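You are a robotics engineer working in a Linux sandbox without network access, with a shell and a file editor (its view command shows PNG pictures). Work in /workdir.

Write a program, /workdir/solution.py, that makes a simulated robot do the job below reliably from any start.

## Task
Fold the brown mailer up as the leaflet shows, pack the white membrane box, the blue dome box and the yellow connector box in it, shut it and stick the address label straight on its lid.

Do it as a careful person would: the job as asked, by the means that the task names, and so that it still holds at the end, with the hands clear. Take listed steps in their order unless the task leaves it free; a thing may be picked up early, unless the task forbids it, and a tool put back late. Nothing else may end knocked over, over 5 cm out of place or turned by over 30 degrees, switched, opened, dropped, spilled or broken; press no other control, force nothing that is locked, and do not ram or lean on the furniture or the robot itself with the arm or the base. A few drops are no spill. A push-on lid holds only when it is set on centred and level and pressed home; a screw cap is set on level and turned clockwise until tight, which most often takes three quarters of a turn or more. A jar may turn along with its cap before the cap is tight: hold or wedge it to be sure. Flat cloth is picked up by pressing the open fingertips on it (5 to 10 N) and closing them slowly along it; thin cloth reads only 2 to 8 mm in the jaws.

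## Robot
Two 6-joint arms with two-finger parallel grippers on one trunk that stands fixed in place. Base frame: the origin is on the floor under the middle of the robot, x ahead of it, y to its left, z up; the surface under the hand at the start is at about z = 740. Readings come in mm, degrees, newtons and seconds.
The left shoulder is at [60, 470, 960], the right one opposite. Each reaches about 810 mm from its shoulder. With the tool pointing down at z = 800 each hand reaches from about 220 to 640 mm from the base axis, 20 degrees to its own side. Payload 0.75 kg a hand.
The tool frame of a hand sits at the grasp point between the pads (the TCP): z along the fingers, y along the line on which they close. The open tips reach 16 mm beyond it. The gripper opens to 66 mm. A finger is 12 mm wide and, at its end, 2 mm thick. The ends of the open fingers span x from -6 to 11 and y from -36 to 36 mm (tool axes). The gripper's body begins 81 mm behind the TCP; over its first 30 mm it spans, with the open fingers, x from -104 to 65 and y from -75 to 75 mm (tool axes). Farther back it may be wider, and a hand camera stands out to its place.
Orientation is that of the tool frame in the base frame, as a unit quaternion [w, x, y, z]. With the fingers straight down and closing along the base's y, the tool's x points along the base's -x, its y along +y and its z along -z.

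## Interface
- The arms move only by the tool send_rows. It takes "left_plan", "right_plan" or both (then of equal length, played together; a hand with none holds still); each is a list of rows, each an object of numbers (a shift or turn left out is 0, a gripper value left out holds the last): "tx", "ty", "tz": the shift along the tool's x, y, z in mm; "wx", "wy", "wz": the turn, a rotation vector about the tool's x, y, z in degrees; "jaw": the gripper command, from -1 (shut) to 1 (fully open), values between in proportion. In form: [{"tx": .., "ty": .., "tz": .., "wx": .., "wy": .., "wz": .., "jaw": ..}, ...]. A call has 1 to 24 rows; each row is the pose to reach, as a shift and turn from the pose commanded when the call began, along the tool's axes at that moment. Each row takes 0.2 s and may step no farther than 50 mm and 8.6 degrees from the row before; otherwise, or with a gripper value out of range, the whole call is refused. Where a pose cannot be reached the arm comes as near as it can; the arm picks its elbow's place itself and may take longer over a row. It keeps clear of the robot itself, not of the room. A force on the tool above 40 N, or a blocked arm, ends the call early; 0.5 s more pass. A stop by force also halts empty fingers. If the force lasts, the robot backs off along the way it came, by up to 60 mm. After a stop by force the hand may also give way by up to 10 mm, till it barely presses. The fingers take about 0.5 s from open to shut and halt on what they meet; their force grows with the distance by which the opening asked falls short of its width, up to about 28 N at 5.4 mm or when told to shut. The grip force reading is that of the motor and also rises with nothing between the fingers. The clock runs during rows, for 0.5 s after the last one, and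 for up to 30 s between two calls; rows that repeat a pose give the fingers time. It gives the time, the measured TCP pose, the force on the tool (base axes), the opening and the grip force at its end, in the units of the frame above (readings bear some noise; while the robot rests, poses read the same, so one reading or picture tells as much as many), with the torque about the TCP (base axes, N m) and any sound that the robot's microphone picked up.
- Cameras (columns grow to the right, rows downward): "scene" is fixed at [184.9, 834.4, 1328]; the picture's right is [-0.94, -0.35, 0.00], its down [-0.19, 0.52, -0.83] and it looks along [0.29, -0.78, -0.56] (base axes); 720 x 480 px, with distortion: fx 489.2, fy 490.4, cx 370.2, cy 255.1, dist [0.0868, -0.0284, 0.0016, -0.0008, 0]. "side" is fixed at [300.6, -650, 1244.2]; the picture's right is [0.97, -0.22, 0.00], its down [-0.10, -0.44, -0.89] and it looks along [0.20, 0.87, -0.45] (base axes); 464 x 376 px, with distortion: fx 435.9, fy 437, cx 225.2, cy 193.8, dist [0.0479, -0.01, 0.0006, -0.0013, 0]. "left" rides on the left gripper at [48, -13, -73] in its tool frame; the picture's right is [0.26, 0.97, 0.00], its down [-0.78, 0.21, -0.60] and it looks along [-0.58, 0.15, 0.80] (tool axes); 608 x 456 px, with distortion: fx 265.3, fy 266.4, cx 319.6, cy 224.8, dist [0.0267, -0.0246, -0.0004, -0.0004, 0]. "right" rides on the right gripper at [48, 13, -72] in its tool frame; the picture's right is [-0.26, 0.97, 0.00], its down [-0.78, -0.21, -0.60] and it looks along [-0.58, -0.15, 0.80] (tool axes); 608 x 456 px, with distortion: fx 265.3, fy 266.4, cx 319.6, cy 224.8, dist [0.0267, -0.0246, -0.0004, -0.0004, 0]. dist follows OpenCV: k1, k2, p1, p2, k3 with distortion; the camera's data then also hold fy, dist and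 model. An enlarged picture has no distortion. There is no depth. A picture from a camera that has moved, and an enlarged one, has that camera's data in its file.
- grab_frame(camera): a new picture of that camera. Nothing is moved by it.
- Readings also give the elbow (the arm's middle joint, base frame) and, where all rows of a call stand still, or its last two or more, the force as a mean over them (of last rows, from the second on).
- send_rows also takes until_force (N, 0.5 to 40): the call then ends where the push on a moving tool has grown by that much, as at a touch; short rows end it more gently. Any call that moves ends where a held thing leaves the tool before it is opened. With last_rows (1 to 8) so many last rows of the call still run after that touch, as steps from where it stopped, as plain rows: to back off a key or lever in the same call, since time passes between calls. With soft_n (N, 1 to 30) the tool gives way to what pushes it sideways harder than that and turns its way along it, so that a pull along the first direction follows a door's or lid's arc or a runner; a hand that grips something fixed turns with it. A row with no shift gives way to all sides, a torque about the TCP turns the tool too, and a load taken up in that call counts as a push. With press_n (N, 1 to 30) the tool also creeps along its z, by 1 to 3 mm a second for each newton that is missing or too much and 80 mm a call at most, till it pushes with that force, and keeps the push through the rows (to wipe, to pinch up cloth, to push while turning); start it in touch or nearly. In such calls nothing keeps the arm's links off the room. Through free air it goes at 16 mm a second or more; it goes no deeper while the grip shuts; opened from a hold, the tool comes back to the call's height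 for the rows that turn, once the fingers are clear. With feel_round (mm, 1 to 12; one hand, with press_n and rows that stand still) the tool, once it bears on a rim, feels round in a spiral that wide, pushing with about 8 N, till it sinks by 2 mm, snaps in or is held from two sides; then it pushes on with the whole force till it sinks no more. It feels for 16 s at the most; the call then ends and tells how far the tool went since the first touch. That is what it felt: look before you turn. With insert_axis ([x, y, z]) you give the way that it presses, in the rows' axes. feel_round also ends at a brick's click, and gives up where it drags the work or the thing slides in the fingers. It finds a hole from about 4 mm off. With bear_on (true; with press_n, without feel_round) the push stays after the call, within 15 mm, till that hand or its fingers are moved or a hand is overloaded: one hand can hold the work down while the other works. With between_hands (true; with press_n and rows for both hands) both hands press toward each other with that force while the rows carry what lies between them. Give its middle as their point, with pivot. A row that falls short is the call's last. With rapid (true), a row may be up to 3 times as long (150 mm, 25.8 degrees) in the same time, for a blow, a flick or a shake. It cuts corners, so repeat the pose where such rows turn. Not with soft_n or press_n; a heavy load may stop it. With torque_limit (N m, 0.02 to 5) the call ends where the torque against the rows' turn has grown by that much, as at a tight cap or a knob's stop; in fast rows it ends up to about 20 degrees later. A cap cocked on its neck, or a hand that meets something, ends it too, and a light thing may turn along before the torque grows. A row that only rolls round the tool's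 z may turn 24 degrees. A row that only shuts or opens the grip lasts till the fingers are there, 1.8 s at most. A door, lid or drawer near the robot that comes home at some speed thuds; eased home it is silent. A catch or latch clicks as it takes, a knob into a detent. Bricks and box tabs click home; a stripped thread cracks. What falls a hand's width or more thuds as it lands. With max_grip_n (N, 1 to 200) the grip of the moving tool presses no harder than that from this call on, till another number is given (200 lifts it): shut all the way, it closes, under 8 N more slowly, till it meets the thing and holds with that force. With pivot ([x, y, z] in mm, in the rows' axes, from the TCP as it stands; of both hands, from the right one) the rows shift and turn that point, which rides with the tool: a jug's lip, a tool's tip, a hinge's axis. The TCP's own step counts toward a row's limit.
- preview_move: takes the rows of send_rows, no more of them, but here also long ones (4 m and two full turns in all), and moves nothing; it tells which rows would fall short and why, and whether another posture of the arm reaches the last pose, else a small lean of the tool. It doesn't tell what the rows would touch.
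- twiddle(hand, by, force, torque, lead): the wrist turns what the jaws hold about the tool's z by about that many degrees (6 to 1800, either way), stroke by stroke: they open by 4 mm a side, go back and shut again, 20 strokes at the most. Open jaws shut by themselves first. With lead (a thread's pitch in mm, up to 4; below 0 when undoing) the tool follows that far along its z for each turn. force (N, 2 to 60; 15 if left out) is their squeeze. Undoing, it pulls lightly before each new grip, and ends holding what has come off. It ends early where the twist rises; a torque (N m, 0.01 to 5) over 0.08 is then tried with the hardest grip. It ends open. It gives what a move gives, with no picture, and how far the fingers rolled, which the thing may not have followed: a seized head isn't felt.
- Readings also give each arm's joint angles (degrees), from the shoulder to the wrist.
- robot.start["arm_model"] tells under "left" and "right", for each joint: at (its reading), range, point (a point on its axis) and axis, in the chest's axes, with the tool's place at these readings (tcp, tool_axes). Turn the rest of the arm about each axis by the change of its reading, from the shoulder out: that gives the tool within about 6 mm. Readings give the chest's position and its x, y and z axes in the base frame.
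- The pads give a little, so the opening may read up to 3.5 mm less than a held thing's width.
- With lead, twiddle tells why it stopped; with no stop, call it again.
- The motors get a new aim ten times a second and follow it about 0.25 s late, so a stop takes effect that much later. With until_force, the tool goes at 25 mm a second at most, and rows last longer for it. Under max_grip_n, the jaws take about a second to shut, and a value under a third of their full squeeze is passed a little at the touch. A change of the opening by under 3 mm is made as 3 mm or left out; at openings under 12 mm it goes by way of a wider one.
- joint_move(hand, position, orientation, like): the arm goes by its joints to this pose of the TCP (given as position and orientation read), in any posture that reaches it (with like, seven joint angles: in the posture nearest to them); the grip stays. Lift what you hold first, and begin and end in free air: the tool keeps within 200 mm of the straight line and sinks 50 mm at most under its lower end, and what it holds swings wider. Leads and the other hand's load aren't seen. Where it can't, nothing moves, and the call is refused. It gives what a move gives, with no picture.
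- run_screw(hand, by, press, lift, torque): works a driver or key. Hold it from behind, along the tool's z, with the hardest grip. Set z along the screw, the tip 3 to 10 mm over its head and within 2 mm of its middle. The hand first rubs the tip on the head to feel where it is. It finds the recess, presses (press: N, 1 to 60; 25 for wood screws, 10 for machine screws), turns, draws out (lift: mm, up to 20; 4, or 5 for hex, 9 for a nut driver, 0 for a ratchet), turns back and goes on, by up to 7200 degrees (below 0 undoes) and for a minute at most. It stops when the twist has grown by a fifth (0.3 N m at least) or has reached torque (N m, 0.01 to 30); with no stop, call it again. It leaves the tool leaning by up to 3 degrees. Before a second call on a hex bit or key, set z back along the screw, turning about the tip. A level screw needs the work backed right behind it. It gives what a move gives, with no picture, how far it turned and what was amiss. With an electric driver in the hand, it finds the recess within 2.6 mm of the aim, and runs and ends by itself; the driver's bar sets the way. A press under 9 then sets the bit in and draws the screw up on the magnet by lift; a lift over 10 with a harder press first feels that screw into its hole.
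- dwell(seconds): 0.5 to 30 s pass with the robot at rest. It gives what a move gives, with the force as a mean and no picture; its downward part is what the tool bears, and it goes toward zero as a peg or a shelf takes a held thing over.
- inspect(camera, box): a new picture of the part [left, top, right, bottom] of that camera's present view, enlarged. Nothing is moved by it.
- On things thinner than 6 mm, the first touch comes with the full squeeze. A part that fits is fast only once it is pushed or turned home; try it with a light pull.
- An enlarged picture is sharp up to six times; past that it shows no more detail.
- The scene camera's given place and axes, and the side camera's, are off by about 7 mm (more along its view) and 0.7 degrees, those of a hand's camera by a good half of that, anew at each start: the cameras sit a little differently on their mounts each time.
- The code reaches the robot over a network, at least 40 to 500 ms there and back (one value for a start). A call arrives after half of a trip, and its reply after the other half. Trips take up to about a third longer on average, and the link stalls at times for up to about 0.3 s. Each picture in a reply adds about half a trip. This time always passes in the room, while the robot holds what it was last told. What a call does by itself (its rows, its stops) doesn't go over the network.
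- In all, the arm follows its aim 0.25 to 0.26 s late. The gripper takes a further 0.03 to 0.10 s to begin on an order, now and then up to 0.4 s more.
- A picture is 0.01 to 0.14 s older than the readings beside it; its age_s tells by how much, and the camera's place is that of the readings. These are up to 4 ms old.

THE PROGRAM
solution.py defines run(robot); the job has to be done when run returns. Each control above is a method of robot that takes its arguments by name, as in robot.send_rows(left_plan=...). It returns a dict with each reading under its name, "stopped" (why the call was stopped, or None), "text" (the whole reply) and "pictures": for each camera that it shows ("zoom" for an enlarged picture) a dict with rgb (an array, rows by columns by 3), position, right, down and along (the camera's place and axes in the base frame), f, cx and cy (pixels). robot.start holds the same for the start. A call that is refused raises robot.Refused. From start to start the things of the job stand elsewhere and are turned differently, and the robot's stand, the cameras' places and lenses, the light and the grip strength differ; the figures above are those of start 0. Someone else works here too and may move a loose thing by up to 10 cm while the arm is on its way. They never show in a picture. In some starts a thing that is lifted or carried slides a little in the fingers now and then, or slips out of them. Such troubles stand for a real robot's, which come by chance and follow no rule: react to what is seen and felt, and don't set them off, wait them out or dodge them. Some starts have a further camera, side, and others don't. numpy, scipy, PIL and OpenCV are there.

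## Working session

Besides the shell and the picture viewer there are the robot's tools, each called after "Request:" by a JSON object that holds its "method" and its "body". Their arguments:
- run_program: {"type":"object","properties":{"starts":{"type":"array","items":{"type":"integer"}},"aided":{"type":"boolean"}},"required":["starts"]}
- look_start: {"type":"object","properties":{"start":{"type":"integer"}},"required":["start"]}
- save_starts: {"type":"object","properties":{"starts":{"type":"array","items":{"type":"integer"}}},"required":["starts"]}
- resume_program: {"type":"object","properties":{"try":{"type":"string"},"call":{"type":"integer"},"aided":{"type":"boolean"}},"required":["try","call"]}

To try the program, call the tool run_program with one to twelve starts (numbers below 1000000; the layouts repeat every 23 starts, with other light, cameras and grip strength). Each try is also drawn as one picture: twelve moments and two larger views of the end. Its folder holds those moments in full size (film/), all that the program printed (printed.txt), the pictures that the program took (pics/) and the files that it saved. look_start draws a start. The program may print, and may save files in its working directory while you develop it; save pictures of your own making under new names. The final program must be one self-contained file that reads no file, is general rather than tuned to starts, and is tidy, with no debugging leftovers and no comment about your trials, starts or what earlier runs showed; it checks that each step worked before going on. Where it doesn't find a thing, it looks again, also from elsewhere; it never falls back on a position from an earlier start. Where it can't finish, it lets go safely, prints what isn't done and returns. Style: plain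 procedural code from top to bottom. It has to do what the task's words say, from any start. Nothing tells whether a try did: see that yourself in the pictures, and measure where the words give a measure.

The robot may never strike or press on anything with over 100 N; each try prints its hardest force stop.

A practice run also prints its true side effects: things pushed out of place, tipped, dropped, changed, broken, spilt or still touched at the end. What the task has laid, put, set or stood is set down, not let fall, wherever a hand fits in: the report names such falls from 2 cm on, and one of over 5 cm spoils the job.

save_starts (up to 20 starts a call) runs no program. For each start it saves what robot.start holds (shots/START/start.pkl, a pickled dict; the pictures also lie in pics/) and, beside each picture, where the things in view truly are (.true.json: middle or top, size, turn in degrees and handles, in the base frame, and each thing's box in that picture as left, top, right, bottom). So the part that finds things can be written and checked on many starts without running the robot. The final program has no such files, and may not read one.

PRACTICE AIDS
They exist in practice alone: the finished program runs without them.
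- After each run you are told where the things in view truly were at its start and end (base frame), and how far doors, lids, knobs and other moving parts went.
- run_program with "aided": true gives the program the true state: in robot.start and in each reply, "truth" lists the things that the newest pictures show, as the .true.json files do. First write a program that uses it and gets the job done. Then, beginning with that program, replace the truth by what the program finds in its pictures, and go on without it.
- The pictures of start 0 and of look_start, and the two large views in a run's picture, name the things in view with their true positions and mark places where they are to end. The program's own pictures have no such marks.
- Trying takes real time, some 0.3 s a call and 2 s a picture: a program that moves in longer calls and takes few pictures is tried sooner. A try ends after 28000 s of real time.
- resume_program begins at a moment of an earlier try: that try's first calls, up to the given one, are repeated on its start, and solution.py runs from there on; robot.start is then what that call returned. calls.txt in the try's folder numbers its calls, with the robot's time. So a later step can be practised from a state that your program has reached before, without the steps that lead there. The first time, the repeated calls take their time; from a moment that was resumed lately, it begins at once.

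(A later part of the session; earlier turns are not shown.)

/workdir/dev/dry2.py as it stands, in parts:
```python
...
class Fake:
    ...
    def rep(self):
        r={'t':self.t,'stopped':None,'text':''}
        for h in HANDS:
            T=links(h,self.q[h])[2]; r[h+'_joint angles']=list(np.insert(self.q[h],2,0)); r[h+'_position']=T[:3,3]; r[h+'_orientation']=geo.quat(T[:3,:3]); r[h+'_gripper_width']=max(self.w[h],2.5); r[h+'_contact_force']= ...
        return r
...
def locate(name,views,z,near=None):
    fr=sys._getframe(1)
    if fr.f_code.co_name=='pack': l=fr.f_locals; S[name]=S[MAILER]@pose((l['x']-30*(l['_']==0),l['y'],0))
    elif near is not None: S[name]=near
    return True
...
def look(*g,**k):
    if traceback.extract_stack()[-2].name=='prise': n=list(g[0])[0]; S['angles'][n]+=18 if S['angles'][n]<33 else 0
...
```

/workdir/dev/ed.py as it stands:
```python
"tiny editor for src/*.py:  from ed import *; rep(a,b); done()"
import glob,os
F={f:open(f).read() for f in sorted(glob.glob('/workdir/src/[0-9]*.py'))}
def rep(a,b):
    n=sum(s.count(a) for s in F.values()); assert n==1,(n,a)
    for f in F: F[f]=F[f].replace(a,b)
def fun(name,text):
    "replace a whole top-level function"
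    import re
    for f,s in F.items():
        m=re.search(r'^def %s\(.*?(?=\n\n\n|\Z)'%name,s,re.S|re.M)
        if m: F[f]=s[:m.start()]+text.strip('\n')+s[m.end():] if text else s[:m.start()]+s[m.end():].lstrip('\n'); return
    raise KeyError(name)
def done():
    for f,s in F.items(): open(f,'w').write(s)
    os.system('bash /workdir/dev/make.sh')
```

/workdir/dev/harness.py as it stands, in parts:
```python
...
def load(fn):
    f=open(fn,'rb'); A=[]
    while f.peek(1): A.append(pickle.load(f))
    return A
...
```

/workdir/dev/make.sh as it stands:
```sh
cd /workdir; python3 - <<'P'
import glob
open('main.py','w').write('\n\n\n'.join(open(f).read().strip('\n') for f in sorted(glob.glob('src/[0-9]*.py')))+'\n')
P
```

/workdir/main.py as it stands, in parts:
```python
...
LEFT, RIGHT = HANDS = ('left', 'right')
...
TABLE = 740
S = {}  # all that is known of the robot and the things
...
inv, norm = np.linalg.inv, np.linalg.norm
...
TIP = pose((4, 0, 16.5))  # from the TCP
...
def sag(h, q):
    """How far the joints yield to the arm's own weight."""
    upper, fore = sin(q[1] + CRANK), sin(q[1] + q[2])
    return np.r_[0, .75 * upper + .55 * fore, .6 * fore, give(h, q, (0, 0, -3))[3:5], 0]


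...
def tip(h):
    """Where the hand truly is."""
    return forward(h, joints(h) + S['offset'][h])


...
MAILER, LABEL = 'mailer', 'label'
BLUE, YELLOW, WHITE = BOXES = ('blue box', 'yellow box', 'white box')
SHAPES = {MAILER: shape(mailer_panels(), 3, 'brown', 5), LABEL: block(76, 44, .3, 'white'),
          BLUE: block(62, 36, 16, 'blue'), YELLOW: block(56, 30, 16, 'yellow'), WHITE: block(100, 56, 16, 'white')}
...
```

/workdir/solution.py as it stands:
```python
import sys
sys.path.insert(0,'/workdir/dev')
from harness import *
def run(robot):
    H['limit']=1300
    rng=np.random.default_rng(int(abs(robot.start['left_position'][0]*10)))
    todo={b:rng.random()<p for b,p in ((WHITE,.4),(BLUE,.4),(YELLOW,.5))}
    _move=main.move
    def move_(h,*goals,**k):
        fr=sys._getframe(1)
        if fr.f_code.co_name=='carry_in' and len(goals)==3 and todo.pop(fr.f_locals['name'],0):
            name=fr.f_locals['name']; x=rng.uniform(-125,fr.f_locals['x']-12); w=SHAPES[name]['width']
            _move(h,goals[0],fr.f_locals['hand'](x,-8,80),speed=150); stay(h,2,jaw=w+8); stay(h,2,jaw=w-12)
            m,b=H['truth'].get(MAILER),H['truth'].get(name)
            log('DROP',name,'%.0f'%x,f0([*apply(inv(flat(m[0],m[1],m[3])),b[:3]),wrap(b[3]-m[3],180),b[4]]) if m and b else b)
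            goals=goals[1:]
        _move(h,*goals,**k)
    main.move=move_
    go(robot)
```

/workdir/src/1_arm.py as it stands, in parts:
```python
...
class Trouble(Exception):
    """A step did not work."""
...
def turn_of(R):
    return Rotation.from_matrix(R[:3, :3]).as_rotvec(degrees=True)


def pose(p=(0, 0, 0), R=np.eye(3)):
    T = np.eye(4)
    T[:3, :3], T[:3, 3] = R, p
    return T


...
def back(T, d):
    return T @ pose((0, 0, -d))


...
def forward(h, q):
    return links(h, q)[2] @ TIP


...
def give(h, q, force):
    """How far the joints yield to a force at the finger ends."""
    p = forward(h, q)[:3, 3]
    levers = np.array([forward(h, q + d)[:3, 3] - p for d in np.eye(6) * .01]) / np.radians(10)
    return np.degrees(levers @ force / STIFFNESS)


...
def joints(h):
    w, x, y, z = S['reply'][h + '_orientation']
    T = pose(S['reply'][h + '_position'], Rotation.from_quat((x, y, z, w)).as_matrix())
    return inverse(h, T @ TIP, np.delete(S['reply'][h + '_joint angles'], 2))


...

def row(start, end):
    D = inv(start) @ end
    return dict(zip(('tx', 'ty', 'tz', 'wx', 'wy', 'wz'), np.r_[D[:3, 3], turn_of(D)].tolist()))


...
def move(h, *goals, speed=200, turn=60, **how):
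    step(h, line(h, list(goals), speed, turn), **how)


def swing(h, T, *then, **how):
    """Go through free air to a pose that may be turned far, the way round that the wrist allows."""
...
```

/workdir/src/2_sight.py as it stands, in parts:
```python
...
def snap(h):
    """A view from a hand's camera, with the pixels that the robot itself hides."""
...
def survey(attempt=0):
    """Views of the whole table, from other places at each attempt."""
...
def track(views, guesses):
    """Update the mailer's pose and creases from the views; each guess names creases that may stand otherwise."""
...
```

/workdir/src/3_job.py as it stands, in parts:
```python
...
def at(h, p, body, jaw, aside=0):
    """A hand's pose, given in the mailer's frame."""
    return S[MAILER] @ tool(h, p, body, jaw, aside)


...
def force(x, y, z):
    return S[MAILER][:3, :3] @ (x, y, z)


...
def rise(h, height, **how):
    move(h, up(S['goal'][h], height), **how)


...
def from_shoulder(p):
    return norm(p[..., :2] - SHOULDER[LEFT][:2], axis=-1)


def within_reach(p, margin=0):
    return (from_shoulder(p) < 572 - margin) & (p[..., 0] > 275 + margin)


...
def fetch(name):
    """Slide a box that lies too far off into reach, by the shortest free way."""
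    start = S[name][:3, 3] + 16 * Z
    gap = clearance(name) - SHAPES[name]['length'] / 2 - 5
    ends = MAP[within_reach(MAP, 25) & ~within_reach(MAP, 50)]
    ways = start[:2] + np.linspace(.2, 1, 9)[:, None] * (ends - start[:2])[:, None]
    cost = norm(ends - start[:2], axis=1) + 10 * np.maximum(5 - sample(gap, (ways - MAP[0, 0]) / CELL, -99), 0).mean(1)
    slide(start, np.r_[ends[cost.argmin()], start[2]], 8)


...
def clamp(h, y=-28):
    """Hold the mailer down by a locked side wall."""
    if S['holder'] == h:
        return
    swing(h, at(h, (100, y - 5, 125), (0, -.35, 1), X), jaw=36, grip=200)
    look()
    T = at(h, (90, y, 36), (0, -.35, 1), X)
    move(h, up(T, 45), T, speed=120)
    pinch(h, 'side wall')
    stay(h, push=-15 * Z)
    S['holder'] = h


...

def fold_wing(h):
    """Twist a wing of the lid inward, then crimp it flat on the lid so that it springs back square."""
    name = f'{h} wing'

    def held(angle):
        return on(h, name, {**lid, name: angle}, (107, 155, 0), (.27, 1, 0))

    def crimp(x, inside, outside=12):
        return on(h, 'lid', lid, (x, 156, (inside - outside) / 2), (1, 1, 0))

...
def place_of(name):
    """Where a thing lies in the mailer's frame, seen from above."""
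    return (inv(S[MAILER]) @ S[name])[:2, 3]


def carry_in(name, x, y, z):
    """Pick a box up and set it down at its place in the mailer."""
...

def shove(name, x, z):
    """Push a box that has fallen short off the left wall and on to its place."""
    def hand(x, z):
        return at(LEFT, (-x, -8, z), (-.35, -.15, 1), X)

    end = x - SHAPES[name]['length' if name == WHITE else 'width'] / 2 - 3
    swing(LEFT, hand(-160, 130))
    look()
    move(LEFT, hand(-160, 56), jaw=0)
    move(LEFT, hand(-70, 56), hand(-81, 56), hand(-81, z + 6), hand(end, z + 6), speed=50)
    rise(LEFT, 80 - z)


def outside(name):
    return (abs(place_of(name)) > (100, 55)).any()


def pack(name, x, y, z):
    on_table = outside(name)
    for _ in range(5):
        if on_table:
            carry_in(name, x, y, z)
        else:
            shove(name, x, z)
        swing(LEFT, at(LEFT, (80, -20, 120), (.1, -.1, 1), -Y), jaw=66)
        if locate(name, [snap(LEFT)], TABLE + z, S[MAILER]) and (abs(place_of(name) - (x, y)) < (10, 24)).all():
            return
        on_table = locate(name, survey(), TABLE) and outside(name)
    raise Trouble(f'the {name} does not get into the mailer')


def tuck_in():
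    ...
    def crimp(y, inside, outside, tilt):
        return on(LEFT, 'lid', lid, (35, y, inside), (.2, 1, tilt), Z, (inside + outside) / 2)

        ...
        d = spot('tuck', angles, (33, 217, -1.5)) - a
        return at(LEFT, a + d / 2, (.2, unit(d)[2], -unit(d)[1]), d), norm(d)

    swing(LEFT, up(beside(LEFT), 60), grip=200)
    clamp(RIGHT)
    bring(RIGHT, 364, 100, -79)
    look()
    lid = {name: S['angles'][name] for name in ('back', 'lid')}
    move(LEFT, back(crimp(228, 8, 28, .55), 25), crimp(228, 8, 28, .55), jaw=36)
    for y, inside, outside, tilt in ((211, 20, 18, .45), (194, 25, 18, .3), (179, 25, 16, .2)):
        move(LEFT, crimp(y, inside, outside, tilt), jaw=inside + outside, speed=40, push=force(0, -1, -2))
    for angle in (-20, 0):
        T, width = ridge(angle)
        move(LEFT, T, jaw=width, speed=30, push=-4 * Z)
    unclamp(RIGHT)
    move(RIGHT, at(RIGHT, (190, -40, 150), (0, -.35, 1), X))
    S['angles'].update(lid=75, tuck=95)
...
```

```bash
cd /workdir; cat > dev/cmdest.py <<'EOF'
import sys,glob
from harness import *
for d in sorted(glob.glob('/workdir/runs/111_*'))[:6]:
    E={0:[],1:[]}
    for rec in load(d+'/views.pkl'):
        S.clear(); S.update(rec['S'])
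        for h in HANDS:
            if h in S['adrift'] or h not in S['command'] or h+'_contact_force' not in S['reply']: continue
            q=joints(h); F=np.array(S['reply'][h+'_contact_force'])
            e=[]
            for k in (0,1):
                C=forward(h,q-sag(h,q)-k*give(h,q,F))@inv(TIP); D=inv(S['command'][h])@C
                e+=[norm(D[:3,3]),norm(turn_of(D))]
            E[int(norm(S['push'][h])>5)].append(e)
    print(d[-7:],'free',np.mean(E[0],0).round(2),'pushing',np.mean(E[1],0).round(2))
EOF
dev/py cmdest.py; sed -n 1,60p dev/dry2.py
```

```text
start24 free [4.6 0.6 5.5 0.9] pushing [21.2  2.8  3.2  0.8]
start25 free [4.8 0.6 5.6 1.0] pushing [22.6  2.9  3.8  0.6]
start26 free [5.2 0.6 6.4 1.1] pushing [22.0  2.9  4.3  0.7]
start27 free [4.9 0.6 6.1 1.0] pushing [21.6  2.8  3.5  0.6]
start30 free [4.9 0.6 5.8 1.0] pushing [20.5  2.9  3.2  0.7]
start32 free [5.0 0.6 5.6 0.9] pushing [21.1  2.7  3.4  0.6]
"dry run of main.py on a perfect robot: clearances and limits only.  usage: dry2.py starts first last"
import sys,os,pickle,re,traceback
sys.path[:0]=['/workdir/dev','/workdir']; os.chdir('/workdir/tmp')
import geo,truths,main,stands
from main import *
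SEEN={}
class Fake:
    Refused=OSError
    def __init__(self,s):
        self.s=s; self.start=pickle.load(open(f'/workdir/shots/{s}/start.pkl','rb')); self.on=False
        self.q={h:np.delete(self.start[h+'_joint angles'],2) for h in HANDS}; self.c={h:links(h,self.q[h])[2] for h in HANDS}; self.w={h:66 for h in HANDS}; self.t=0
    def rep(self):
        r={'t':self.t,'stopped':None,'text':''}
        for h in HANDS:
            T=links(h,self.q[h])[2]; r[h+'_joint angles']=list(np.insert(self.q[h],2,0)); r[h+'_position']=T[:3,3]; r[h+'_orientation']=geo.quat(T[:3,:3]); r[h+'_gripper_width']=max(self.w[h],2.5); r[h+'_contact_force']=[0,0,0]; r[h+'_grip_force']=20
        return r
    def check(self,W):
        ln=tuple(f'{f.name}:{f.lineno}' for f in traceback.extract_stack() if 'main.py' in f.filename and f.name not in('play','step','move','swing','stay','rise'))[-2:]
        bad=[f'{w[0]} {w[2]}-{w[3]} {w[1]:.0f}' for w in W.values() if w[1]<(14 if w[2]=="joint" else 22 if w[3]=="platform" else 8)]
        key=lambda b:(ln,re.sub(r'\[.*','',b) if 'joint' in b else b.rsplit(' ',1)[0]); val=lambda b:float(b.split()[-1])
        bad=[b for b in bad if val(b)<SEEN.get(key(b),99)-5]; SEEN.update({key(b):val(b) for b in bad})
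        if bad: print(self.s,'>'.join(ln),*[re.sub(r'\.? +',' ',b) for b in bad],sep=' | ')
    def joint_move(self,hand,position,orientation,**k):
        self.c[hand]=geo.read({'h_position':position,'h_orientation':orientation},'h'); self.q[hand]=inverse(hand,self.c[hand]@TIP,self.q[hand]); self.t+=1; return self.rep()
    def send_rows(self,**k):
        Hs=[h for h in HANDS if h+'_plan' in k]; c0=dict(self.c); W={}; n=len(k[Hs[0]+'_plan'])
        for i in range(n):
            for h in Hs:
                r=k[h+'_plan'][i]; self.c[h]=c0[h]@pose([r['tx'],r['ty'],r['tz']],rot(r['wx'],r['wy'],r['wz']))
                q=inverse(h,self.c[h]@TIP,self.q[h]); q=q+sag(h,q)-give(h,q,S['push'][h]); self.q[h]=np.clip(self.q[h],q-FRICTION,q+FRICTION)
                if 'jaw' in r: self.w[h]=33*(r['jaw']+1)
            if self.on and (n-1-i)%2==0:
              for j,w in enumerate(geo.report(self.q,self.w,{**geo.card(S[MAILER],S['angles']),**self.extra})):
                if j not in W or w[1]<W[j][1]: W[j]=w
        self.check(W); self.t+=.2*n+.8; return self.rep()
    def dwell(self,seconds): self.t+=seconds; return {**self.rep(),'heard':'click'}
def locate(name,views,z,near=None):
    fr=sys._getframe(1)
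    if fr.f_code.co_name=='pack': l=fr.f_locals; S[name]=S[MAILER]@pose((l['x']-30*(l['_']==0),l['y'],0))
    elif near is not None: S[name]=near
    return True
main.locate=locate; main.look=lambda *a,**k:None; main.snap=lambda h:None; main.holds=lambda n:True
_prise=main.prise
def look(*g,**k):
    if traceback.extract_stack()[-2].name=='prise': n=list(g[0])[0]; S['angles'][n]+=18 if S['angles'][n]<33 else 0
main.look=look
main.fit=lambda v,n,T,*a:dict(share=1,pose=T)
main.possible=lambda h,G:min(geo.report({h:inverse(h,T)},{h:26})[0][1] for T in G)>12
_r=main.reach_for_label
def rfl():
    w,k=_r(); print('slant',round(np.degrees(np.arccos(abs(w[2][2,1])))),k,end=' '); return w,k
main.reach_for_label=rfl
FEED=geo.hull(geo.box((-60,60),(0,119),(-75,0)),40)
for s in eval(sys.argv[1]):
    f=Fake(s); begin(f); T=truths.truth(s)
    for n,m in {'brown mailer':MAILER,'white membrane box':WHITE,'blue dome box':BLUE,'yellow connector box':YELLOW,'address label':LABEL}.items(): S[m]=flat(*T[n]['centre'][:2],T[n]['yaw'],815 if m==LABEL else 740)
    S['bare']=(abs(MAP-(480,30))<(230,490)).all(-1); f.extra={'feeder':(FEED,S[LABEL]),'shelf':(geo.hull(geo.box((stands.FRONT[s%23]+248,900),(-900,stands.EDGE[s%23]-26),(0,1500)),600),np.eye(4))}
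    for i,(what,do,*a) in enumerate(STEPS[:int(sys.argv[3])]):
        if i==0: continue
        f.on=i>=int(sys.argv[2]); do(*a)
```

```bash
cd /workdir; sed -i 's/C=forward(h,q-sag(h,q)-k\*give(h,q,F))/C=forward(h,q-sag(h,q)-give(h,q,F)+k*FRICTION*S["way"][h])/' dev/cmdest.py; dev/py cmdest.py; sed 's/22 if w\[3\]=="platform"/30 if w[3]=="platform"/' dev/dry2.py > dev/dry3.py; python3 dev/dry3.py "[15]" 1 30 | grep -i platform | cut -c1-200
```

```text
start24 free [5.5 0.9 4.8 0.8] pushing [3.2 0.8 3.2 0.8]
start25 free [5.6 1.0 4.9 0.8] pushing [3.8 0.6 3.8 0.6]
start26 free [6.4 1.1 5.1 0.8] pushing [4.3 0.7 4.3 0.7]
start27 free [6.1 1.0 5.3 0.8] pushing [3.5 0.6 3.5 0.6]
start30 free [5.8 1.0 4.9 0.8] pushing [3.2 0.7 3.2 0.7]
start32 free [5.6 0.9 5.0 0.7] pushing [3.4 0.6 3.4 0.6]
15 | prise:1014>send:228 | left rail-platform 30
15 | lift_off:792>send:228 | left rail-platform 29
15 | seize:1026>send:228 | left rail-platform 24
15 | seize:1027>send:228 | left rail-platform 29
15 | seize:1028>send:228 | left rail-platform 29
15 | back_wall:1115>send:228 | left wrist-platform 30
15 | back_wall:1115>send:228 | left rail-platform 28
15 | back_wall:1119>send:228 | left rail-platform 30 | right rail-right wing -10
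15 | fold_ear:1209>send:228 | right d405-platform 29
15 | fold_ear:1211>send:228 | right d405-platform 28
15 | fold_ear:1212>send:228 | right d405-platform 26
15 | fold_ear:1209>send:228 | left d405-platform 29
15 | fold_ear:1211>send:228 | left d405-platform 25
15 | fold_ear:1212>send:228 | left d405-platform 25
15 | crease_side:1244>send:228 | left d405-platform 21
15 | crease_side:1245>send:228 | left d405-platform 23
15 | clamp:1326>send:228 | left d405-platform 23
15 | pinch:813>send:228 | left d405-platform 23
15 | clamp:1328>send:228 | left d405-platform 23
15 | bring:1341>send:228 | left d405-platform 23
15 | bring:1343>send:228 | left d405-platform 23
15 | bring:1344>send:228 | left d405-platform 25
15 | lock_side:1292>send:228 | left d405-platform 25
15 | lock_side:1294>send:228 | left d405-platform 25
15 | lock_side:1297>send:228 | left d405-platform 25
15 | lock_side:1298>send:228 | left d405-platform 25
15 | lock_side:1299>send:228 | left d405-platform 25
15 | lock_side:1300>send:228 | left d405-platform 25
15 | lock_side:1301>send:228 | left d405-platform 25
15 | lock_side:1302>send:228 | left d405-platform 25
15 | lock_side:1303>send:228 | left d405-platform 25 | right rail-right inner -2
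15 | lock_side:1304>send:228 | left d405-platform 25
15 | lock_side:1306>send:228 | left d405-platform 25
15 | bear:786>send:228 | left d405-platform 25
15 | bear:787>send:228 | left d405-platform 25
15 | bear:788>send:228 | left d405-platform 25
15 | lift_off:792>send:228 | left d405-platform 25
15 | lift_off:793>send:228 | left d405-platform 25
15 | lock_side:1313>send:228 | left d405-platform 25
15 | fold_wing:1379>send:228 | left d405-platform 25
15 | fold_wing:1384>send:228 | left d405-platform 25
15 | fold_wing:1386>send:228 | left d405-platform 25
15 | fold_wing:1387>send:228 | left d405-platform 25
15 | fold_wing:1388>send:228 | left d405-platform 25
15 | fold_wing:1389>send:228 | left d405-platform 25
15 | fold_wing:1391>send:228 | left d405-platform 25
15 | fold_wing:1392>send:228 | left d405-platform 25
15 | fold_wing:1393>send:228 | left d405-platform 25
15 | fold_wing:1395>send:228 | left d405-platform 25
15 | fold_wing:1396>send:228 | left d405-platform 25
15 | fold_wing:1398>send:228 | left d405-platform 25
15 | fold_wing:1399>send:228 | left d405-platform 25
15 | fold_wing:1400>send:228 | left d405-platform 25
15 | fold_wing:1401>send:228 | left d405-platform 25
15 | right_wing:1408>send:228 | left d405-platform 25
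15 | unclamp:1334>send:228 | left d405-platform 25
15 | unclamp:1335>send:228 | left d405-platform 25
15 | clamp:1326>send:228 | right d405-platform 21
15 | pinch:813>send:228 | right d405-platform 21
15 | clamp:1328>send:228 | right d405-platform 22
15 | bring:1341>send:228 | right d405-platform 22
15 | bring:1343>send:228 | right d405-platform 22
15 | bring:1344>send:228 | right d405-platform 22
15 | fold_wing:1379>send:228 | right d405-platform 22
15 | fold_wing:1384>send:228 | right d405-platform 22
15 | fold_wing:1386>send:228 | right d405-platform 22
15 | fold_wing:1387>send:228 | right d405-platform 22
15 | fold_wing:1388>send:228 | right d405-platform 22
15 | fold_wing:1389>send:228 | right d405-platform 22
15 | fold_wing:1391>send:228 | right d405-platform 22
15 | fold_wing:1392>send:228 | right d405-platform 22
15 | fold_wing:1393>send:228 | right d405-platform 22
15 | fold_wing:1395>send:228 | right d405-platform 22
15 | fold_wing:1396>send:228 | right d405-platform 22
15 | fold_wing:1398>send:228 | right d405-platform 22
15 | fold_wing:1399>send:228 | right d405-platform 22
15 | fold_wing:1400>send:228 | right d405-platform 22
15 | fold_wing:1401>send:228 | right d405-platform 22
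15 | fold_tuck:1424>send:228 | right d405-platform 22
15 | fold_tuck:1434>send:228 | right d405-platform 22
15 | fold_tuck:1435>send:228 | right d405-platform 22
15 | fold_tuck:1436>send:228 | right d405-platform 22
15 | fold_tuck:1438>send:228 | right d405-platform 22
15 | fold_tuck:1439>send:228 | right d405-platform 22
15 | fold_tuck:1441>send:228 | right d405-platform 22
15 | fold_tuck:1442>send:228 | right d405-platform 22
15 | fold_tuck:1443>send:228 | right d405-platform 22
15 | unclamp:1334>send:228 | right d405-platform 22
15 | unclamp:1335>send:228 | right d405-platform 22
```

```bash
cd /workdir; cat > tmp/e1.py <<'EOF'
from ed import *
rep("""        for h in HANDS:
            S['command'][h] = forward(h, joints(h) - sag(h, joints(h))) @ inv(TIP)
            S['adrift'].add(h)
        if max(map(float, re.findall(r'short by ([\\d.]+) mm', why)), default=99) <= 10:
            continue
""","""        short = [float(mm) for mm in re.findall(r'short by ([\\d.]+) mm', why)]
        for h in paths if short else HANDS:
            reckon_command(h)
        if short and max(short) <= 10:
            continue
""")
rep("""def row(start, end):""","""def reckon_command(h):
    \"\"\"Tell a hand's commanded pose from its readings, after rows that were not played out.\"\"\"
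    q = joints(h)
    S['command'][h] = forward(h, q - sag(h, q) - give(h, q, S['reply'][h + '_contact_force'])) @ inv(TIP)
    S['adrift'].add(h)


def row(start, end):""")
done()
EOF
dev/py /workdir/tmp/e1.py; python3 dev/dry2.py "[15]" 10 30 | cut -c1-200 > tmp/d0.txt; sed -i 's/(0, -.35, 1)/(0, -.3, 1)/g' src/3_job.py; bash dev/make.sh; python3 dev/dry2.py "[15]" 10 30 | cut -c1-200 > tmp/d1.txt; grep -v "d405-platform 2[12]$" tmp/d0.txt; echo; cat tmp/d1.txt;  python3 dev/dry3.py "[15]" 10 30 | grep -E "clamp|bring"
```

```text
15 | lock_side:1304>send:235 | right cam-right wing 7
15 | lock_side:1310>send:235 | right rail-right inner -2
slant 56 8 15 time 763

15 | lock_side:1304>send:235 | right cam-right wing 7
15 | lock_side:1310>send:235 | right rail-right inner -2
slant 56 8 15 time 763
15 | clamp:1333>send:235 | left d405-platform 29
15 | clamp:1335>send:235 | left d405-platform 29
15 | bring:1348>send:235 | left d405-platform 29
15 | bring:1350>send:235 | left d405-platform 29
15 | clamp:1333>send:235 | right d405-platform 26
15 | clamp:1335>send:235 | right d405-platform 27
15 | bring:1348>send:235 | right d405-platform 27
15 | bring:1350>send:235 | right d405-platform 26
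15 | bring:1351>send:235 | right d405-platform 27
15 | unclamp:1341>send:235 | right d405-platform 26
15 | unclamp:1342>send:235 | right d405-platform 26
```

```bash
cd /workdir; sed 's/"platform" else 8)/"platform" else 22)/' dev/dry3.py > dev/dry4.py;  python3 dev/dry4.py "[15]" 10 30 | grep -E "clamp|bring|tuck_in|shut|fold_tuck" | sed 's/ | right d405-platform 2[67]//' | grep ' | .* | '| cut -c1-200; sed -n 1,60p dev/geo.py | cut -c1-220
```

```text
15 | clamp:1333>send:235 | left d405-platform 29 | left cam-tuck 21
15 | clamp:1335>send:235 | left d405-platform 29
15 | bring:1348>send:235 | left d405-platform 29
15 | bring:1350>send:235 | left d405-platform 29
15 | clamp:1333>send:235 | right cam-right wing 16
15 | clamp:1335>send:235 | right cam-right wing 19
15 | bring:1348>send:235 | right cam-right wing 19
15 | bring:1350>send:235 | right cam-right wing 16
15 | bring:1351>send:235 | right cam-right wing 16
15 | fold_tuck:1431>send:235 | right cam-right wing 16
15 | fold_tuck:1441>send:235 | right cam-right wing 16
15 | fold_tuck:1442>send:235 | right cam-right wing 16
15 | fold_tuck:1443>send:235 | right cam-right wing 16
15 | fold_tuck:1446>send:235 | left rail-tuck 11
"offline clearance model"
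from kin import *
from scipy.spatial import ConvexHull
import itertools
def box(x,y,z): return np.array(list(itertools.product(x,y,z)),float)
def hull(V,step=8):
    H=ConvexHull(V); pts=[]
    for s in H.simplices:
        a,b,c=V[s]; n=int(max(np.linalg.norm(a-b),np.linalg.norm(a-c),np.linalg.norm(b-c))/step)+1
        pts+=[a+(b-a)*i/n+(c-a)*j/n for i in range(n+1) for j in range(n+1-i)]
    pts=np.array(pts); _,i=np.unique(np.round(pts/step*1.3),axis=0,return_index=True)
    return dict(V=V,eq=np.unique(H.equations.round(5),axis=0),pts=np.r_[V,pts[i]],tri=H.simplices)
FING={s:hull(np.r_[box((-1,9),(0,2*s),(16.5,)),box((-20,29),(3*s,27*s),(-50,)),box((-18,18),(5*s,27*s),(-72,))],5) for s in (1,-1)}
BODY={'rail':hull(np.r_[box((-25,20),(-75,75),(-72,-96)),box((35,),(-20,20),(-92,-96))]),'motor':hull(box((-38,18),(-17,17),(-96,-132))),
 'd405':hull(np.r_[box((-105,),(-23,23),(-95,)),box((-114,),(-23,23),(-117,)),box((-70,),(-23,23),(-135,)),box((-40,),(-15,15),(-112,-132))]),'wrist':hull(box((-32,28),(-30,30),(-132,-222)),12)}
CAM={h:hull(box((47,67),(s*3,s*23),(-72,-94))) for h,s in SIDE.items()}
FORE=hull(box((0,320),(-32,32),(-22,22)),20)
def parts(h,q,w):
    T=fk(h,q); P={k:(v,T) for k,v in BODY.items()}; P['cam']=(CAM[h],T)
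    for s in (1,-1): P['f%+d'%s]=(FING[s],T@pose([0,s*w/2,0],np.eye(3)))
    R=rot('z',SIDE[h]*q[0])@rot('y',q[1]); P['fore']=(FORE,pose(SHOULDER[h]+R@[59.55,0,300],R@rot('y',q[2]-90)))
    return P
def d1(a,b):
    D=np.linalg.inv(b[1])@a[1]; p=a[0]['pts']@D[:3,:3].T+D[:3,3]; e=b[0]['eq']
    return (p@e[:,:3].T+e[:,3]).max(1).min()
def gap(A,B):
    best=(1e9,'','')
    for n,a in A.items():
        ca=a[1][:3,:3]@a[0]['V'].mean(0)+a[1][:3,3]; ra=np.linalg.norm(a[0]['V']-a[0]['V'].mean(0),axis=1).max()
        for m,b in B.items():
            cb=b[1][:3,:3]@b[0]['V'].mean(0)+b[1][:3,3]; rb=np.linalg.norm(b[0]['V']-b[0]['V'].mean(0),axis=1).max()
            if np.linalg.norm(ca-cb)-ra-rb>min(best[0],60): continue
            d=d1(a,b) if rb>300 else min(d1(a,b),d1(b,a))
            if d<best[0]: best=(d,n,m)
    return best
PLAT={'platform':(hull(box((-300,170),(-600,600),(795,833)),400),np.eye(4))}
TABLE={'table':(hull(box((200,900),(-600,600),(700,740)),400),np.eye(4))}
def report(qs,ws,extra={}):
    P={h:parts(h,qs[h],ws[h]) for h in qs}; out=[]
    if len(P)==2: out.append(('hands',*gap(P['left'],P['right'])))
    for h in P:
        out.append((h,*gap(P[h],PLAT))); out.append((h,*gap({k:v for k,v in P[h].items() if k[0:2] not in('f+','f-')},{**TABLE,**extra})))
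        q=qs[h]; out.append((h,min(70-q[1],q[2]-11,175-abs(q[3]),126-q[4],abs(q[4])-5,175-abs(q[5]))*2,'joint',str(q.round())))
    return out
from boxmodel import PANELS,frames
CARD={n:hull(np.array([(x,y,z) for x,y in v[3] for z in (-1.5,1.5)]),10) for n,v in PANELS.items()}
def card(M,ang): return {n:(CARD[n],M@F) for n,F in frames(ang).items()}
```

```bash
cd /workdir; for s in 65 58; do awk '/== pack the white/,/== pack the blue/' runs/112_start$s/full.txt | grep -v "pick\|approach" | cut -c1-150 | tail -n +6; done
```

```text
#557 718 carry_in:1462>send:228 l-37,-8,79 e-1,-0,-1 w55/14 
#558 719 stay:777>send:228 l-36,-8,79 e0,0,-1 w64/0 360,111,741,-89,0
#559 720 stay:777>send:228 l-36,-8,79 e0,0,-1 w44/0 
DROP white box -36 -33,-7,11,0,0
#560 721 carry_in:1462>send:228 l-18,-0,68 e0,-0,0 w44/0 
#561 722 pack:1494>send:228 l-79,-19,118 e1,1,-2 w66/0 
#562 pack:1495 white box ok 0.50 0.76/48 357,147,-89 -0.9,1.4,0.0
#563 724 survey:619>send:228 l-268,47,310 e-0,1,-0 w66/0 
#564 727 survey:619>send:228 r422,40,311 e-0,1,1 w66/0 
#567 729 survey:619>send:228 l-48,63,310 e-0,-1,-0 w66/0 
#568 730 survey:619>send:228 r272,59,310 e-0,-1,0 w66/0 
#571 732 survey:619>send:228 l-118,-84,312 e2,1,2 w66/0 
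#572 734 survey:619>send:228 r340,-89,312 e-1,2,2 w66/0 
#574 pack:1497 white box ok 0.68 0.88/105 357,145,-89 -0.2,-0.8,-0.0
#575 737 shove:1476>send:228 l-160,-8,130 e-0,0,-0 w66/0 
#577 shove:1477 LOOK 0.97/116 was 1.0,-1.4,-0.3 is 0.6,-0.8,-0.5 lbe=89+6 lfe=89+8 li=96-6 lt=83+10
#578 739 shove:1478>send:228 l-162,-7,55 e-2,1,-1 w21/0 
#579 743 shove:1479>send:228 l-76,-3,19 e-5,5,10 w0/5 F-7,10,23 365,105,741,-89,0
#580 744 rise:781>send:228 l-70,-9,87 e1,-1,1 w0/5 
#581 745 pack:1494>send:228 l-80,-19,120 e-0,1,0 w66/0 
#582 pack:1495 white box ok 0.47 0.76/48 362,140,-89 -0.8,0.6,0.4
#583 747 survey:619>send:228 r424,40,310 e2,-1,-0 w66/0 
#584 749 survey:619>send:228 l-268,46,310 e-0,0,0 w66/0 
#587 751 survey:619>send:228 l-47,62,310 e1,-2,0 w66/0 
#588 752 survey:619>send:228 r270,60,311 e-3,-2,1 w66/0 
#591 754 survey:619>send:228 l-118,-86,312 e1,-0,2 w66/0 
#592 756 survey:619>send:228 r340,-88,312 e-2,1,2 w66/0 
#594 pack:1497 white box ok 0.75 0.93/107 363,138,-89 0.2,-1.9,-0.3
#595 759 shove:1476>send:228 l-161,-8,130 e-1,0,-0 w66/0 
#597 shove:1477 LOOK 0.98/124 was -4.4,5.2,-0.5 is 0.7,-1.3,0.0 lbe=89+6 lfe=89+8 li=96-6 lo=89-4 lt=83+10
#598 760 shove:1478>send:228 l-161,-8,55 e-1,-0,-1 w36/0 
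#599 764 shove:1479>send:228 l-75,-3,19 e-4,5,10 w0/9 F-6,9,21 370,98,741,-89,0
#600 765 rise:781>send:228 l-70,-9,85 e1,-1,-1 w0/9 369,98,741,-88,0
#601 767 pack:1494>send:228 l-80,-20,120 e0,-0,-0 w66/0 
#602 pack:1495 white box ok 0.57 0.79/50 365,133,-88 -1.4,0.4,0.2
== pack the blue box #602 767s cpu 26
#547 684 carry_in:1462>send:228 l-85,-9,80 e-0,-1,0 w55/13 
#548 686 stay:777>send:228 l-83,-8,80 e1,-0,0 w65/0 
#549 687 stay:777>send:228 l-85,-9,80 e-0,-1,0 w44/0 
DROP white box -84 -58,-6,40,0,38
#550 688 carry_in:1462>send:228 l-17,-0,70 e1,-0,2 w44/0 
#551 690 pack:1494>send:228 l-78,-19,120 e2,1,0 w66/0 
#552 pack:1495 white box LOST 0.45 0.36/31 374,173,-118 15.6,1.1,-29.2
#553 692 survey:619>send:228 l-263,48,310 e3,-0,-0 w66/0 
#554 694 survey:619>send:228 r425,40,310 e1,2,-0 w66/0 
#557 696 survey:619>send:228 l-44,65,312 e1,-0,2 w66/0 
#558 697 survey:619>send:228 r274,58,309 e-0,-2,-1 w66/0 
#561 699 survey:619>send:228 l-116,-84,313 e1,0,3 w66/0 
#562 700 survey:619>send:228 r340,-89,314 e-2,1,4 w66/0 
#564 pack:1497 white box LOST 0.66 0.31/46 371,173,-109 12.1,1.9,-20.5
#565 703 shove:1476>send:228 l-159,-8,129 e1,0,-1 w66/0 
#567 shove:1477 LOOK 0.99/109 was 0.1,0.0,-0.4 is 0.4,-0.2,-0.5 lbe=89+16 lfe=89-5 li=95-5 lt=84+11
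#568 705 shove:1478>send:228 l-162,-7,55 e-2,1,-1 w42/0 
#569 709 shove:1479>send:228 l-74,-3,19 e-3,5,10 w0/20 F-4,8,20 370,104,741,-88,0
#570 710 rise:781>send:228 l-70,-7,88 e1,1,2 w0/20 369,104,741,-87,0
#571 711 pack:1494>send:228 l-80,-19,120 e0,1,0 w66/0 
#572 pack:1495 white box ok 0.54 0.84/53 363,141,-87 -1.8,1.3,0.1
== pack the blue box #572 711s cpu 24
```

```bash
cd /workdir; sed -n '/^def vantage/,$p' src/2_sight.py; sed -n 1,75p src/2_sight.py
```

```text
def vantage(h, target, bearing, distance, height):
    """A pose within reach from which a hand's camera looks at a point, past the fingers."""
    inward = unit((SHOULDER[h] - target) * (1, 1, 0))
    bearing += heading(inward)
    level = pose(R=rot(z=bearing) @ rot(x=180))
    aim = (level @ S['camera'][h])[:3, :3] @ (0, -sin(12), cos(12))
    for pull in range(0, 500, 20):
        place = distance * toward(bearing) + pull * inward + (0, 0, height)
        axis = np.cross(aim, -unit(place))
        R = rot(*unit(axis) * np.degrees(np.arcsin(norm(axis)))) @ level[:3, :3]
        T = pose(target + place - R @ S['camera'][h][:3, 3], R)
        if norm(reach(h, T)) < 560:
            break
    return T


def overhead(h, x=290, y=230, turn=0):
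    return pose((x, max(-SIDE[h] * y, -310), 1050), rot(z=SIDE[h] * turn) @ rot(y=180))


def survey(attempt=0):
    """Views of the whole table, from other places at each attempt."""
    views = []
    for x, y, turn in ((410, 380, 0), (430, 160, 45), (280, 230, 0)):
        for h in sorted(HANDS, key=lambda h: SIDE[h] * S['goal'][h][1, 3]):
            swing(h, overhead(h, x - 10 * attempt, y + 40 * attempt, turn + 12 * attempt), jaw=66)
        views += [snap(h) for h in HANDS]
    return views


def blank_in(view):
    """The flat blank as a single view shows it, free in all six ways."""
    T, _ = search([view], MAILER, TABLE, around(S[MAILER], 70), heading(S[MAILER][:, 0]) + np.arange(-18, 19, 6))
    return fit([view], MAILER, T, {}, (30, 30, 15, 4, 4, 8), {}, (30, 24, 16, 10, 6, 4, 3, 3))


def finger_ends(view, inset=0):
    """Where the near corners of the open fingers' ends should show in a view."""
    h = view['hand']
    ends = corners((4.7 - inset,), (-33.3 - inset, 33.3 + inset), (-inset,))
    return pixels(view, apply(inv(S['camera'][h] @ nudged(S['mount'][h])), ends))


def finger_pixels(views):
    """Where those corners show in a hand's views: the fingers are all that is dark in every one."""
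    found = []
    light = np.exp(np.percentile([view['log'][..., 1] for view in views], 70, axis=0)).astype(np.float32)
    for end, root in zip(finger_ends(views[0]), finger_ends(views[0], 4)):
        patch = end + np.stack(np.meshgrid(*[np.arange(-26, 26, .25)] * 2), -1)
        shade = sample(light, patch)
        dark = patch[shade < np.mean(np.percentile(shade, (3, 70)))]
        found.append(dark[np.argmax(dark @ (end - root))])
    return np.array(found)


def adjust(views):
    """Find the offsets of the joints and the cameras with which all views of the blank agree; tell whether they do."""
    def miss_of(x):
        for h, part in zip(HANDS, (x[:13], x[13:26])):
            S['offset'][h], S['mount'][h], S['bloom'][h] = np.split(part, (6, 12))
        S[MAILER] = start @ flat(*x[26:], 0)
        placed = np.array([S[MAILER]] * len(SHAPES[MAILER]['panels']))
        return np.concatenate([misses(view, pairs, placed) for view, pairs in seen] +
                              [np.repeat(finger_ends(view) - ends, 40) for view, ends in fingers])

    fingers = [(own[0], finger_pixels(own)) for h in HANDS for own in [[v for v in views if v['hand'] == h]]]
    seen = [(view, found['pairs'][0]) for view, found in zip(views, map(blank_in, views))
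            if found['share'] > .7 and found['hits'] > 40]
    if min(sum(view['hand'] == h for view, _ in seen) for h in HANDS) < 5:
        return False
    spread = np.r_[[1, .6, .6, 2, 2, 3, 3, 3, 5, .4, .4, .4, 1] * 2, 40, 40, 8]
    start, x = S[MAILER], np.zeros(len(spread))
    for scale in (30, 10, 3, 2, 2):
        x, _ = improve(miss_of, x, spread, scale)
    return np.mean(abs(miss_of(x)) < 3) > .9


def calibrate():
    """Find the blank and look at it from all sides with both hands."""
    for attempt in range(4):
        views = survey(attempt)
        for view in views[-2:]:
            balance(view)
        S[MAILER], score = search(views, MAILER, TABLE, True, range(0, 360, 6))
        if score < .3:
            continue
        for h in HANDS:
            for place in ((0, 200, 330), (70, 140, 205), (130, 20, 280), (0, 0, 230),
                          (-130, 20, 280), (-70, 140, 205), (0, 220, 200)):
                swing(h, vantage(h, (S[MAILER] @ PIVOT)[:3, 3], *place))
                views.append(snap(h))
            swing(h, overhead(h))
        if adjust(views):
            return views
    raise Trouble('the views of the mailer do not agree')


# ---------------------------------------------------------------- keeping track

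def level(T, z):
    return flat(*T[:2, 3], heading(T[:, 0]), z)


def locate(name, views, z, near=None):
    """Find a box or the label at a level; tell whether it is there."""
    cells = MAP[..., 1] < -60 if name == LABEL else ~around(S[LABEL], 100)
    T, score = search(views, name, z, cells if near is None else around(near, 130), range(-180, 0, 4))
    found = fit(views, name, T, {}, (10, 10, .5, .3, .3, 8), {}, (10, 6, 4, 3))
    if score < .4 or found['share'] < .4 or found['hits'] < 20:
        return False
    S[name] = level(found['pose'], z)
    return True


def find(name, z):
    if not any(locate(name, survey(attempt), z) for attempt in range(3)):
        raise Trouble(f'the {name} is nowhere to be seen')


def track(views, guesses):
    """Update the mailer's pose and creases from the views; each guess names creases that may stand otherwise."""
    def attempt(T, guess, leeways=(24, 16, 10, 6, 4, 3)):
        found = fit(views, MAILER, T, {**S['angles'], **guess}, (20, 20, .5, .3, .3, 6), loose, leeways)
        return dict(found, score=found['share'] * (found['hits'] > 30) - .02 * bool(guess))

    def best(attempts):
        return max(attempts, key=lambda found: found['score'])

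    loose = {name: 25 if any(name in guess for guess in guesses) else 5 for name in S['angles']}
    found = best(attempt(S[MAILER], guess) for guess in ({}, *guesses))
    if found['score'] < .65:
        shifts = corners((-70, 0, 70), (-70, 0, 70), (-12, 12))
        moved = best(attempt(S[MAILER] @ flat(*shift, 0), {}, (50, 40, 30, 20, 10, 5)) for shift in shifts)
        found = best(attempt(level(moved['pose'], TABLE), guess) for guess in ({}, *guesses))
    if found['score'] < .65:
        return False
    S[MAILER], S['angles'] = level(found['pose'], TABLE), found['angles']
    return True


def look(*guesses):
    """See where the mailer lies and how far its creases are folded."""
    if not track([snap(h) for h in HANDS], guesses):
        raise Trouble('the mailer is not where it should be')


def look_afresh():
    """Find the mailer from high above, however its creases may stand."""
    guesses = [{name: angle} for name in S['angles'] for angle in (0, 45, 90)]
    for bearing in (0, 25, -25):
        for h in HANDS:
            swing(h, vantage(h, S[MAILER][:3, 3], SIDE[h] * (25 + bearing), 250, 380), jaw=66)
        views = [snap(h) for h in HANDS]
        if track(views, guesses) and track(views, guesses):
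            return
    raise Trouble('the mailer is nowhere to be seen')
# ---------------------------------------------------------------- the things

def mirrored(outline):
    return [(-x, y) for x, y in outline[::-1]]


def mailer_panels():
    """Each panel's parent, a point on its crease, the crease's axis and its outline in the flat blank."""
    middle = {
        'base': (None, 0, [(93.2, -48.5), (93.2, 48.5)]),
        'front': ('base', -48.5, [(2, -86.5), (8, -90), (11, -97.5), (89.8, -97.5), (89.8, -48.5)]),
        'back': ('base', 48.5, [(89.8, 48.5), (89.8, 97.5)]),
        'lid': ('back', 97.5, [(82, 97.5), (82, 191)]),
        'tuck': ('lid', 191, [(77, 191), (77, 211), (76, 217), (72, 225), (64, 231), (57, 232.6)])}
    sides = {
        'front ear': ('front', 89.8, [(89.8, -95.5), (108.5, -94.5), (133.5, -79.5), (133.5, -55.5),
                                      (130, -51), (89.8, -51)]),
        'back ear': ('back', 89.8, [(89.8, 51), (130, 51), (133.5, 55.5), (133.5, 78.5), (108.5, 94), (89.8, 95)]),
        'wing': ('lid', 82, [(82, 100), (88, 101), (94, 104), (103, 112), (113, 126), (121, 139.5),
                             (121, 169.5), (82, 183.5)]),
        'outer': ('base', 93.2, [(93.2, -49.7), (142.2, -49.7), (142.2, 49.7), (93.2, 49.7)]),
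        'top': ('outer', 142.2, [(142.2, -45.7), (149, -45.7), (149, 45.7), (142.2, 45.7)]),
        'inner': ('top', 149, [(149, -45.7), (195, -42.7), (195, -10), (198, -8), (198, 8), (195, 10),
                               (195, 42.7), (149, 45.7)])}
    panels = {name: (parent, (0, y, 1.5), (np.sign(y), 0), half + mirrored(half))
              for name, (parent, y, half) in middle.items()}
    for (name, (parent, x, outline)), h in itertools.product(sides.items(), HANDS):
        panels[f'{h} {name}'] = (parent if parent in middle else f'{h} {parent}', (SIDE[h] * x, 0, 1.5),
                                 (0, -SIDE[h]), outline if h == RIGHT else mirrored(outline))
    return panels


def shape(panels, thickness, colour, gap):
    """A model: its panels, and points along their rims with the way out and the panel's number."""
    rim = []
    for number, (_, _, _, outline) in enumerate(panels.values()):
        for a, b in zip(np.array(outline, float), np.roll(outline, -1, 0)):
            n = max(round(norm(b - a) / gap), 1)
            dx, dy = unit(b - a)
            rim += [(*(a + (b - a) * (k + .5) / n), 0, dy, -dx, 0, number) for k in range(n)]
    rim = np.array(rim)
    return dict(panels=panels, thickness=thickness, colour=colour,
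                rim=rim[:, :3], out=rim[:, 3:6], part=rim[:, 6].astype(int))


def block(length, width, height, colour):
    half = [(length / 2, -width / 2), (length / 2, width / 2)]
    return dict(shape({'base': (None, None, None, half + mirrored(half))}, height, colour, 2.5),
                length=length, width=width)


MAILER, LABEL = 'mailer', 'label'
BLUE, YELLOW, WHITE = BOXES = ('blue box', 'yellow box', 'white box')
SHAPES = {MAILER: shape(mailer_panels(), 3, 'brown', 5), LABEL: block(76, 44, .3, 'white'),
          BLUE: block(62, 36, 16, 'blue'), YELLOW: block(56, 30, 16, 'yellow'), WHITE: block(100, 56, 16, 'white')}


def frames(angles, name=MAILER):
    """The frame of each panel with the creases folded by these angles."""
    found = {}
    for panel, (parent, point, axis, _) in SHAPES[name]['panels'].items():
        found[panel] = np.eye(4)
        if parent:
            R = rot(*np.multiply(axis, angles.get(panel, 0)))
            found[panel] = found[parent] @ pose(point - R @ point, R)
    return found


# ---------------------------------------------------------------- sight

def corners(*sides):
    return np.array(list(itertools.product(*sides)), float)


FINGER = np.r_[corners((-4, 13), (-3, 5), (20,)), corners((-22, 31), (-1, 30), (-45, -72))]
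```

```bash
cd /workdir; cat > tmp/e2.py <<'EOF'
from ed import *
fun('within_reach','''def handy(p, margin=0):
    """Whether a box at p is within the left hand's reach, with room for a finger between it and the mailer."""
    from_mailer = norm(p[..., :2] - S[MAILER][:2, 3], axis=-1)
    return (from_shoulder(p) < 572 - margin) & (p[..., 0] > 275 + margin) & (from_mailer > 150 + margin)
''')
fun('shove','''def shove(name, x, z):
    """Push a box that has fallen short off the left wall and on to its place; the right hand backs the mailer."""
    def hand(x, z):
        return at(LEFT, (-x, -8, z), (x / 230, -.15, 1), X)

    end = x - SHAPES[name]['length' if name == WHITE else 'width'] / 2 - 3
    backing = at(RIGHT, (99, -8, 24), (.8, 0, 1), Y)
    swing(LEFT, hand(-81, 150), pose(force(-80, 0, -40)) @ hand(-81, 150))
    swing(RIGHT, back(backing, 120), back(backing, 20), backing, jaw=0)
    move(LEFT, pose(force(-80, 0, 0)) @ hand(-81, 56), jaw=0)
    move(LEFT, hand(-70, 56), hand(-81, 56), hand(-81, z + 9), speed=50)
    move(LEFT, hand(-67, z + 9), speed=20)
    if tip(LEFT)[2, 3] < TABLE + z + 13:  # the finger is behind the box, not on it
        move(LEFT, hand(end, z + 9), speed=50)
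    rise(LEFT, 80 - z)
    move(RIGHT, back(backing, 160), jaw=66)
''')
fun('pack','''def pack(name, x, y, z):
    on_table = outside(name)
    for _ in range(6):
        if on_table:
            carry_in(name, x, y, z)
        else:
            shove(name, x, z)
        swing(LEFT, at(LEFT, (80, -20, 120), (.1, -.1, 1), -Y), jaw=66)
        if locate(name, look()[:1], TABLE + z, S[MAILER]) and (abs(place_of(name) - (x, y)) < (9, 24)).all():
            return
        on_table = locate(name, survey(), TABLE) and outside(name)
    raise Trouble(f'the {name} does not get into the mailer')
''')
fun('look','''def look(*guesses):
    """See where the mailer lies and how far its creases are folded; give the views."""
    views = [snap(h) for h in HANDS]
    if not track(views, guesses):
        raise Trouble('the mailer is not where it should be')
    return views
''')
rep('"""Slide a box that lies too far off into reach, by the shortest free way."""','"""Slide a box to where it is handy, by the shortest free way."""')
rep("    move(LEFT, back(crimp(228, 8, 28, .55), 25), crimp","    swing(LEFT, back(crimp(228, 8, 28, .55), 25), crimp")
done()
EOF
dev/py /workdir/tmp/e2.py; sed -i 's/within_reach/handy/g' src/3_job.py; bash dev/make.sh; sed -i 's/^main.look=look/main.look=lambda *g:(look(*g),[None])[1]/; s/extract_stack()\[-2\].name==.prise./extract_stack()[-3].name=="prise"/' dev/dry2.py; sed 's/22 if w\[3\]=="platform" else 8/22 if w[3]=="platform" else 22/' dev/dry2.py > dev/dry4.py; python3 dev/dry4.py "[15]" 14 18 | cut -c1-200
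```

```text
15 | carry_in:1473>send:235 | left rail-tuck 10
15 | carry_in:1475>send:235 | left rail-lid 9
15 | carry_in:1476>send:235 | left rail-lid 9
15 | carry_in:1477>send:235 | left rail-tuck 12
15 | shove:1491>send:235 | left cam-left wing 6
15 | shove:1492>send:235 | left cam-left wing 9
15 | shove:1494>send:235 | left cam-left wing 12
15 | shove:1496>send:235 | right d405-feeder 9
15 | carry_in:1473>send:235 | left cam-tuck 15
15 | carry_in:1475>send:235 | left cam-tuck 14
15 | carry_in:1476>send:235 | left cam-lid 19
15 | carry_in:1477>send:235 | left cam-tuck 18
15 | carry_in:1470>send:235 | left d405-left wing 18
15 | carry_in:1476>send:235 | left cam-left wing 16
15 | carry_in:1477>send:235 | left cam-left wing 16
15 time 733
```

```bash
cd /workdir; cat > tmp/e2.py <<'EOF'
from ed import *
fun('shove','''def shove(name, x, z):
    """Push a box that has fallen short off the left wall and on to its place; the right hand backs the mailer."""
    def hand(x, z):
        return at(LEFT, (-x, -8, z), (max(x / 230, -.35), -.22, 1), X)

    def backing(x, z):
        return at(RIGHT, (x, -8, z), (.7, 0, 1), Y)

    end = x - SHAPES[name]['length' if name == WHITE else 'width'] / 2 - 3
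    swing(LEFT, hand(-160, 130))
    swing(RIGHT, backing(170, 150), backing(115, 40), backing(99, 24), jaw=0)
    move(LEFT, hand(-160, 56), jaw=0)
    move(LEFT, hand(-70, 56), hand(-81, 56), hand(-81, z + 9), speed=50)
    move(LEFT, hand(-67, z + 9), speed=20)
    if tip(LEFT)[2, 3] < TABLE + z + 13:  # the finger is behind the box, not on it
        move(LEFT, hand(end, z + 9), speed=50)
    rise(LEFT, 80 - z)
    swing(RIGHT, backing(170, 150))
    stand_by()
''')
rep('''def fold_wing(h):''','''def stand_by():
    swing(RIGHT, at(RIGHT, (205, -40, 150), (0, -.3, 1), X), jaw=66)


def fold_wing(h):''')
rep("            move(RIGHT, at(RIGHT, (220, -40, 150), (0, -.3, 1), X))\n","            stand_by()\n")
rep("    move(RIGHT, at(RIGHT, (190, -40, 150), (0, -.3, 1), X))\n","    stand_by()\n")
done()
EOF
dev/py /workdir/tmp/e2.py; python3 dev/dry4.py "[15]" 13 18 | cut -c1-200; python3 dev/dry4.py "range(0,23,2)" 14 15 2>&1| grep -E "shove.*right|stand_by|Error" | cut -c1-200
```

```text
15 | fold_tuck:1439>send:235 | right cam-right wing 16
15 | bring:1352>send:235 | right cam-right wing 16
15 | bring:1354>send:235 | right cam-right wing 16
15 | bring:1355>send:235 | right cam-right wing 16
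15 | fold_tuck:1449>send:235 | right cam-right wing 16
15 | fold_tuck:1450>send:235 | right cam-right wing 16
15 | fold_tuck:1451>send:235 | right cam-right wing 16
15 | fold_tuck:1454>send:235 | left rail-tuck 11
15 | carry_in:1477>send:235 | left rail-tuck 10
15 | carry_in:1479>send:235 | left rail-lid 9
15 | carry_in:1480>send:235 | left rail-lid 9
15 | carry_in:1481>send:235 | left rail-tuck 12
15 | shove:1497>send:235 | left cam-left wing 11
15 | shove:1498>send:235 | left cam-left wing 11
15 | shove:1500>send:235 | left cam-left wing 13
15 | carry_in:1477>send:235 | left cam-tuck 15
15 | carry_in:1479>send:235 | left cam-tuck 14
15 | carry_in:1480>send:235 | left cam-lid 19
15 | carry_in:1481>send:235 | left cam-tuck 18
15 | shove:1500>send:235 | hands rail-cam 22
15 | carry_in:1474>send:235 | left d405-left wing 18
15 | carry_in:1480>send:235 | left cam-left wing 16
15 | carry_in:1481>send:235 | left cam-left wing 16
15 time 740
8 | shove:1495>send:235 | right d405-feeder 14
8 | shove:1496>send:235 | right d405-feeder 14
8 | shove:1497>send:235 | right d405-feeder 14
8 | shove:1498>send:235 | right d405-feeder 14
8 | shove:1500>send:235 | right d405-feeder 14
8 | shove:1501>send:235 | right d405-feeder 14
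```

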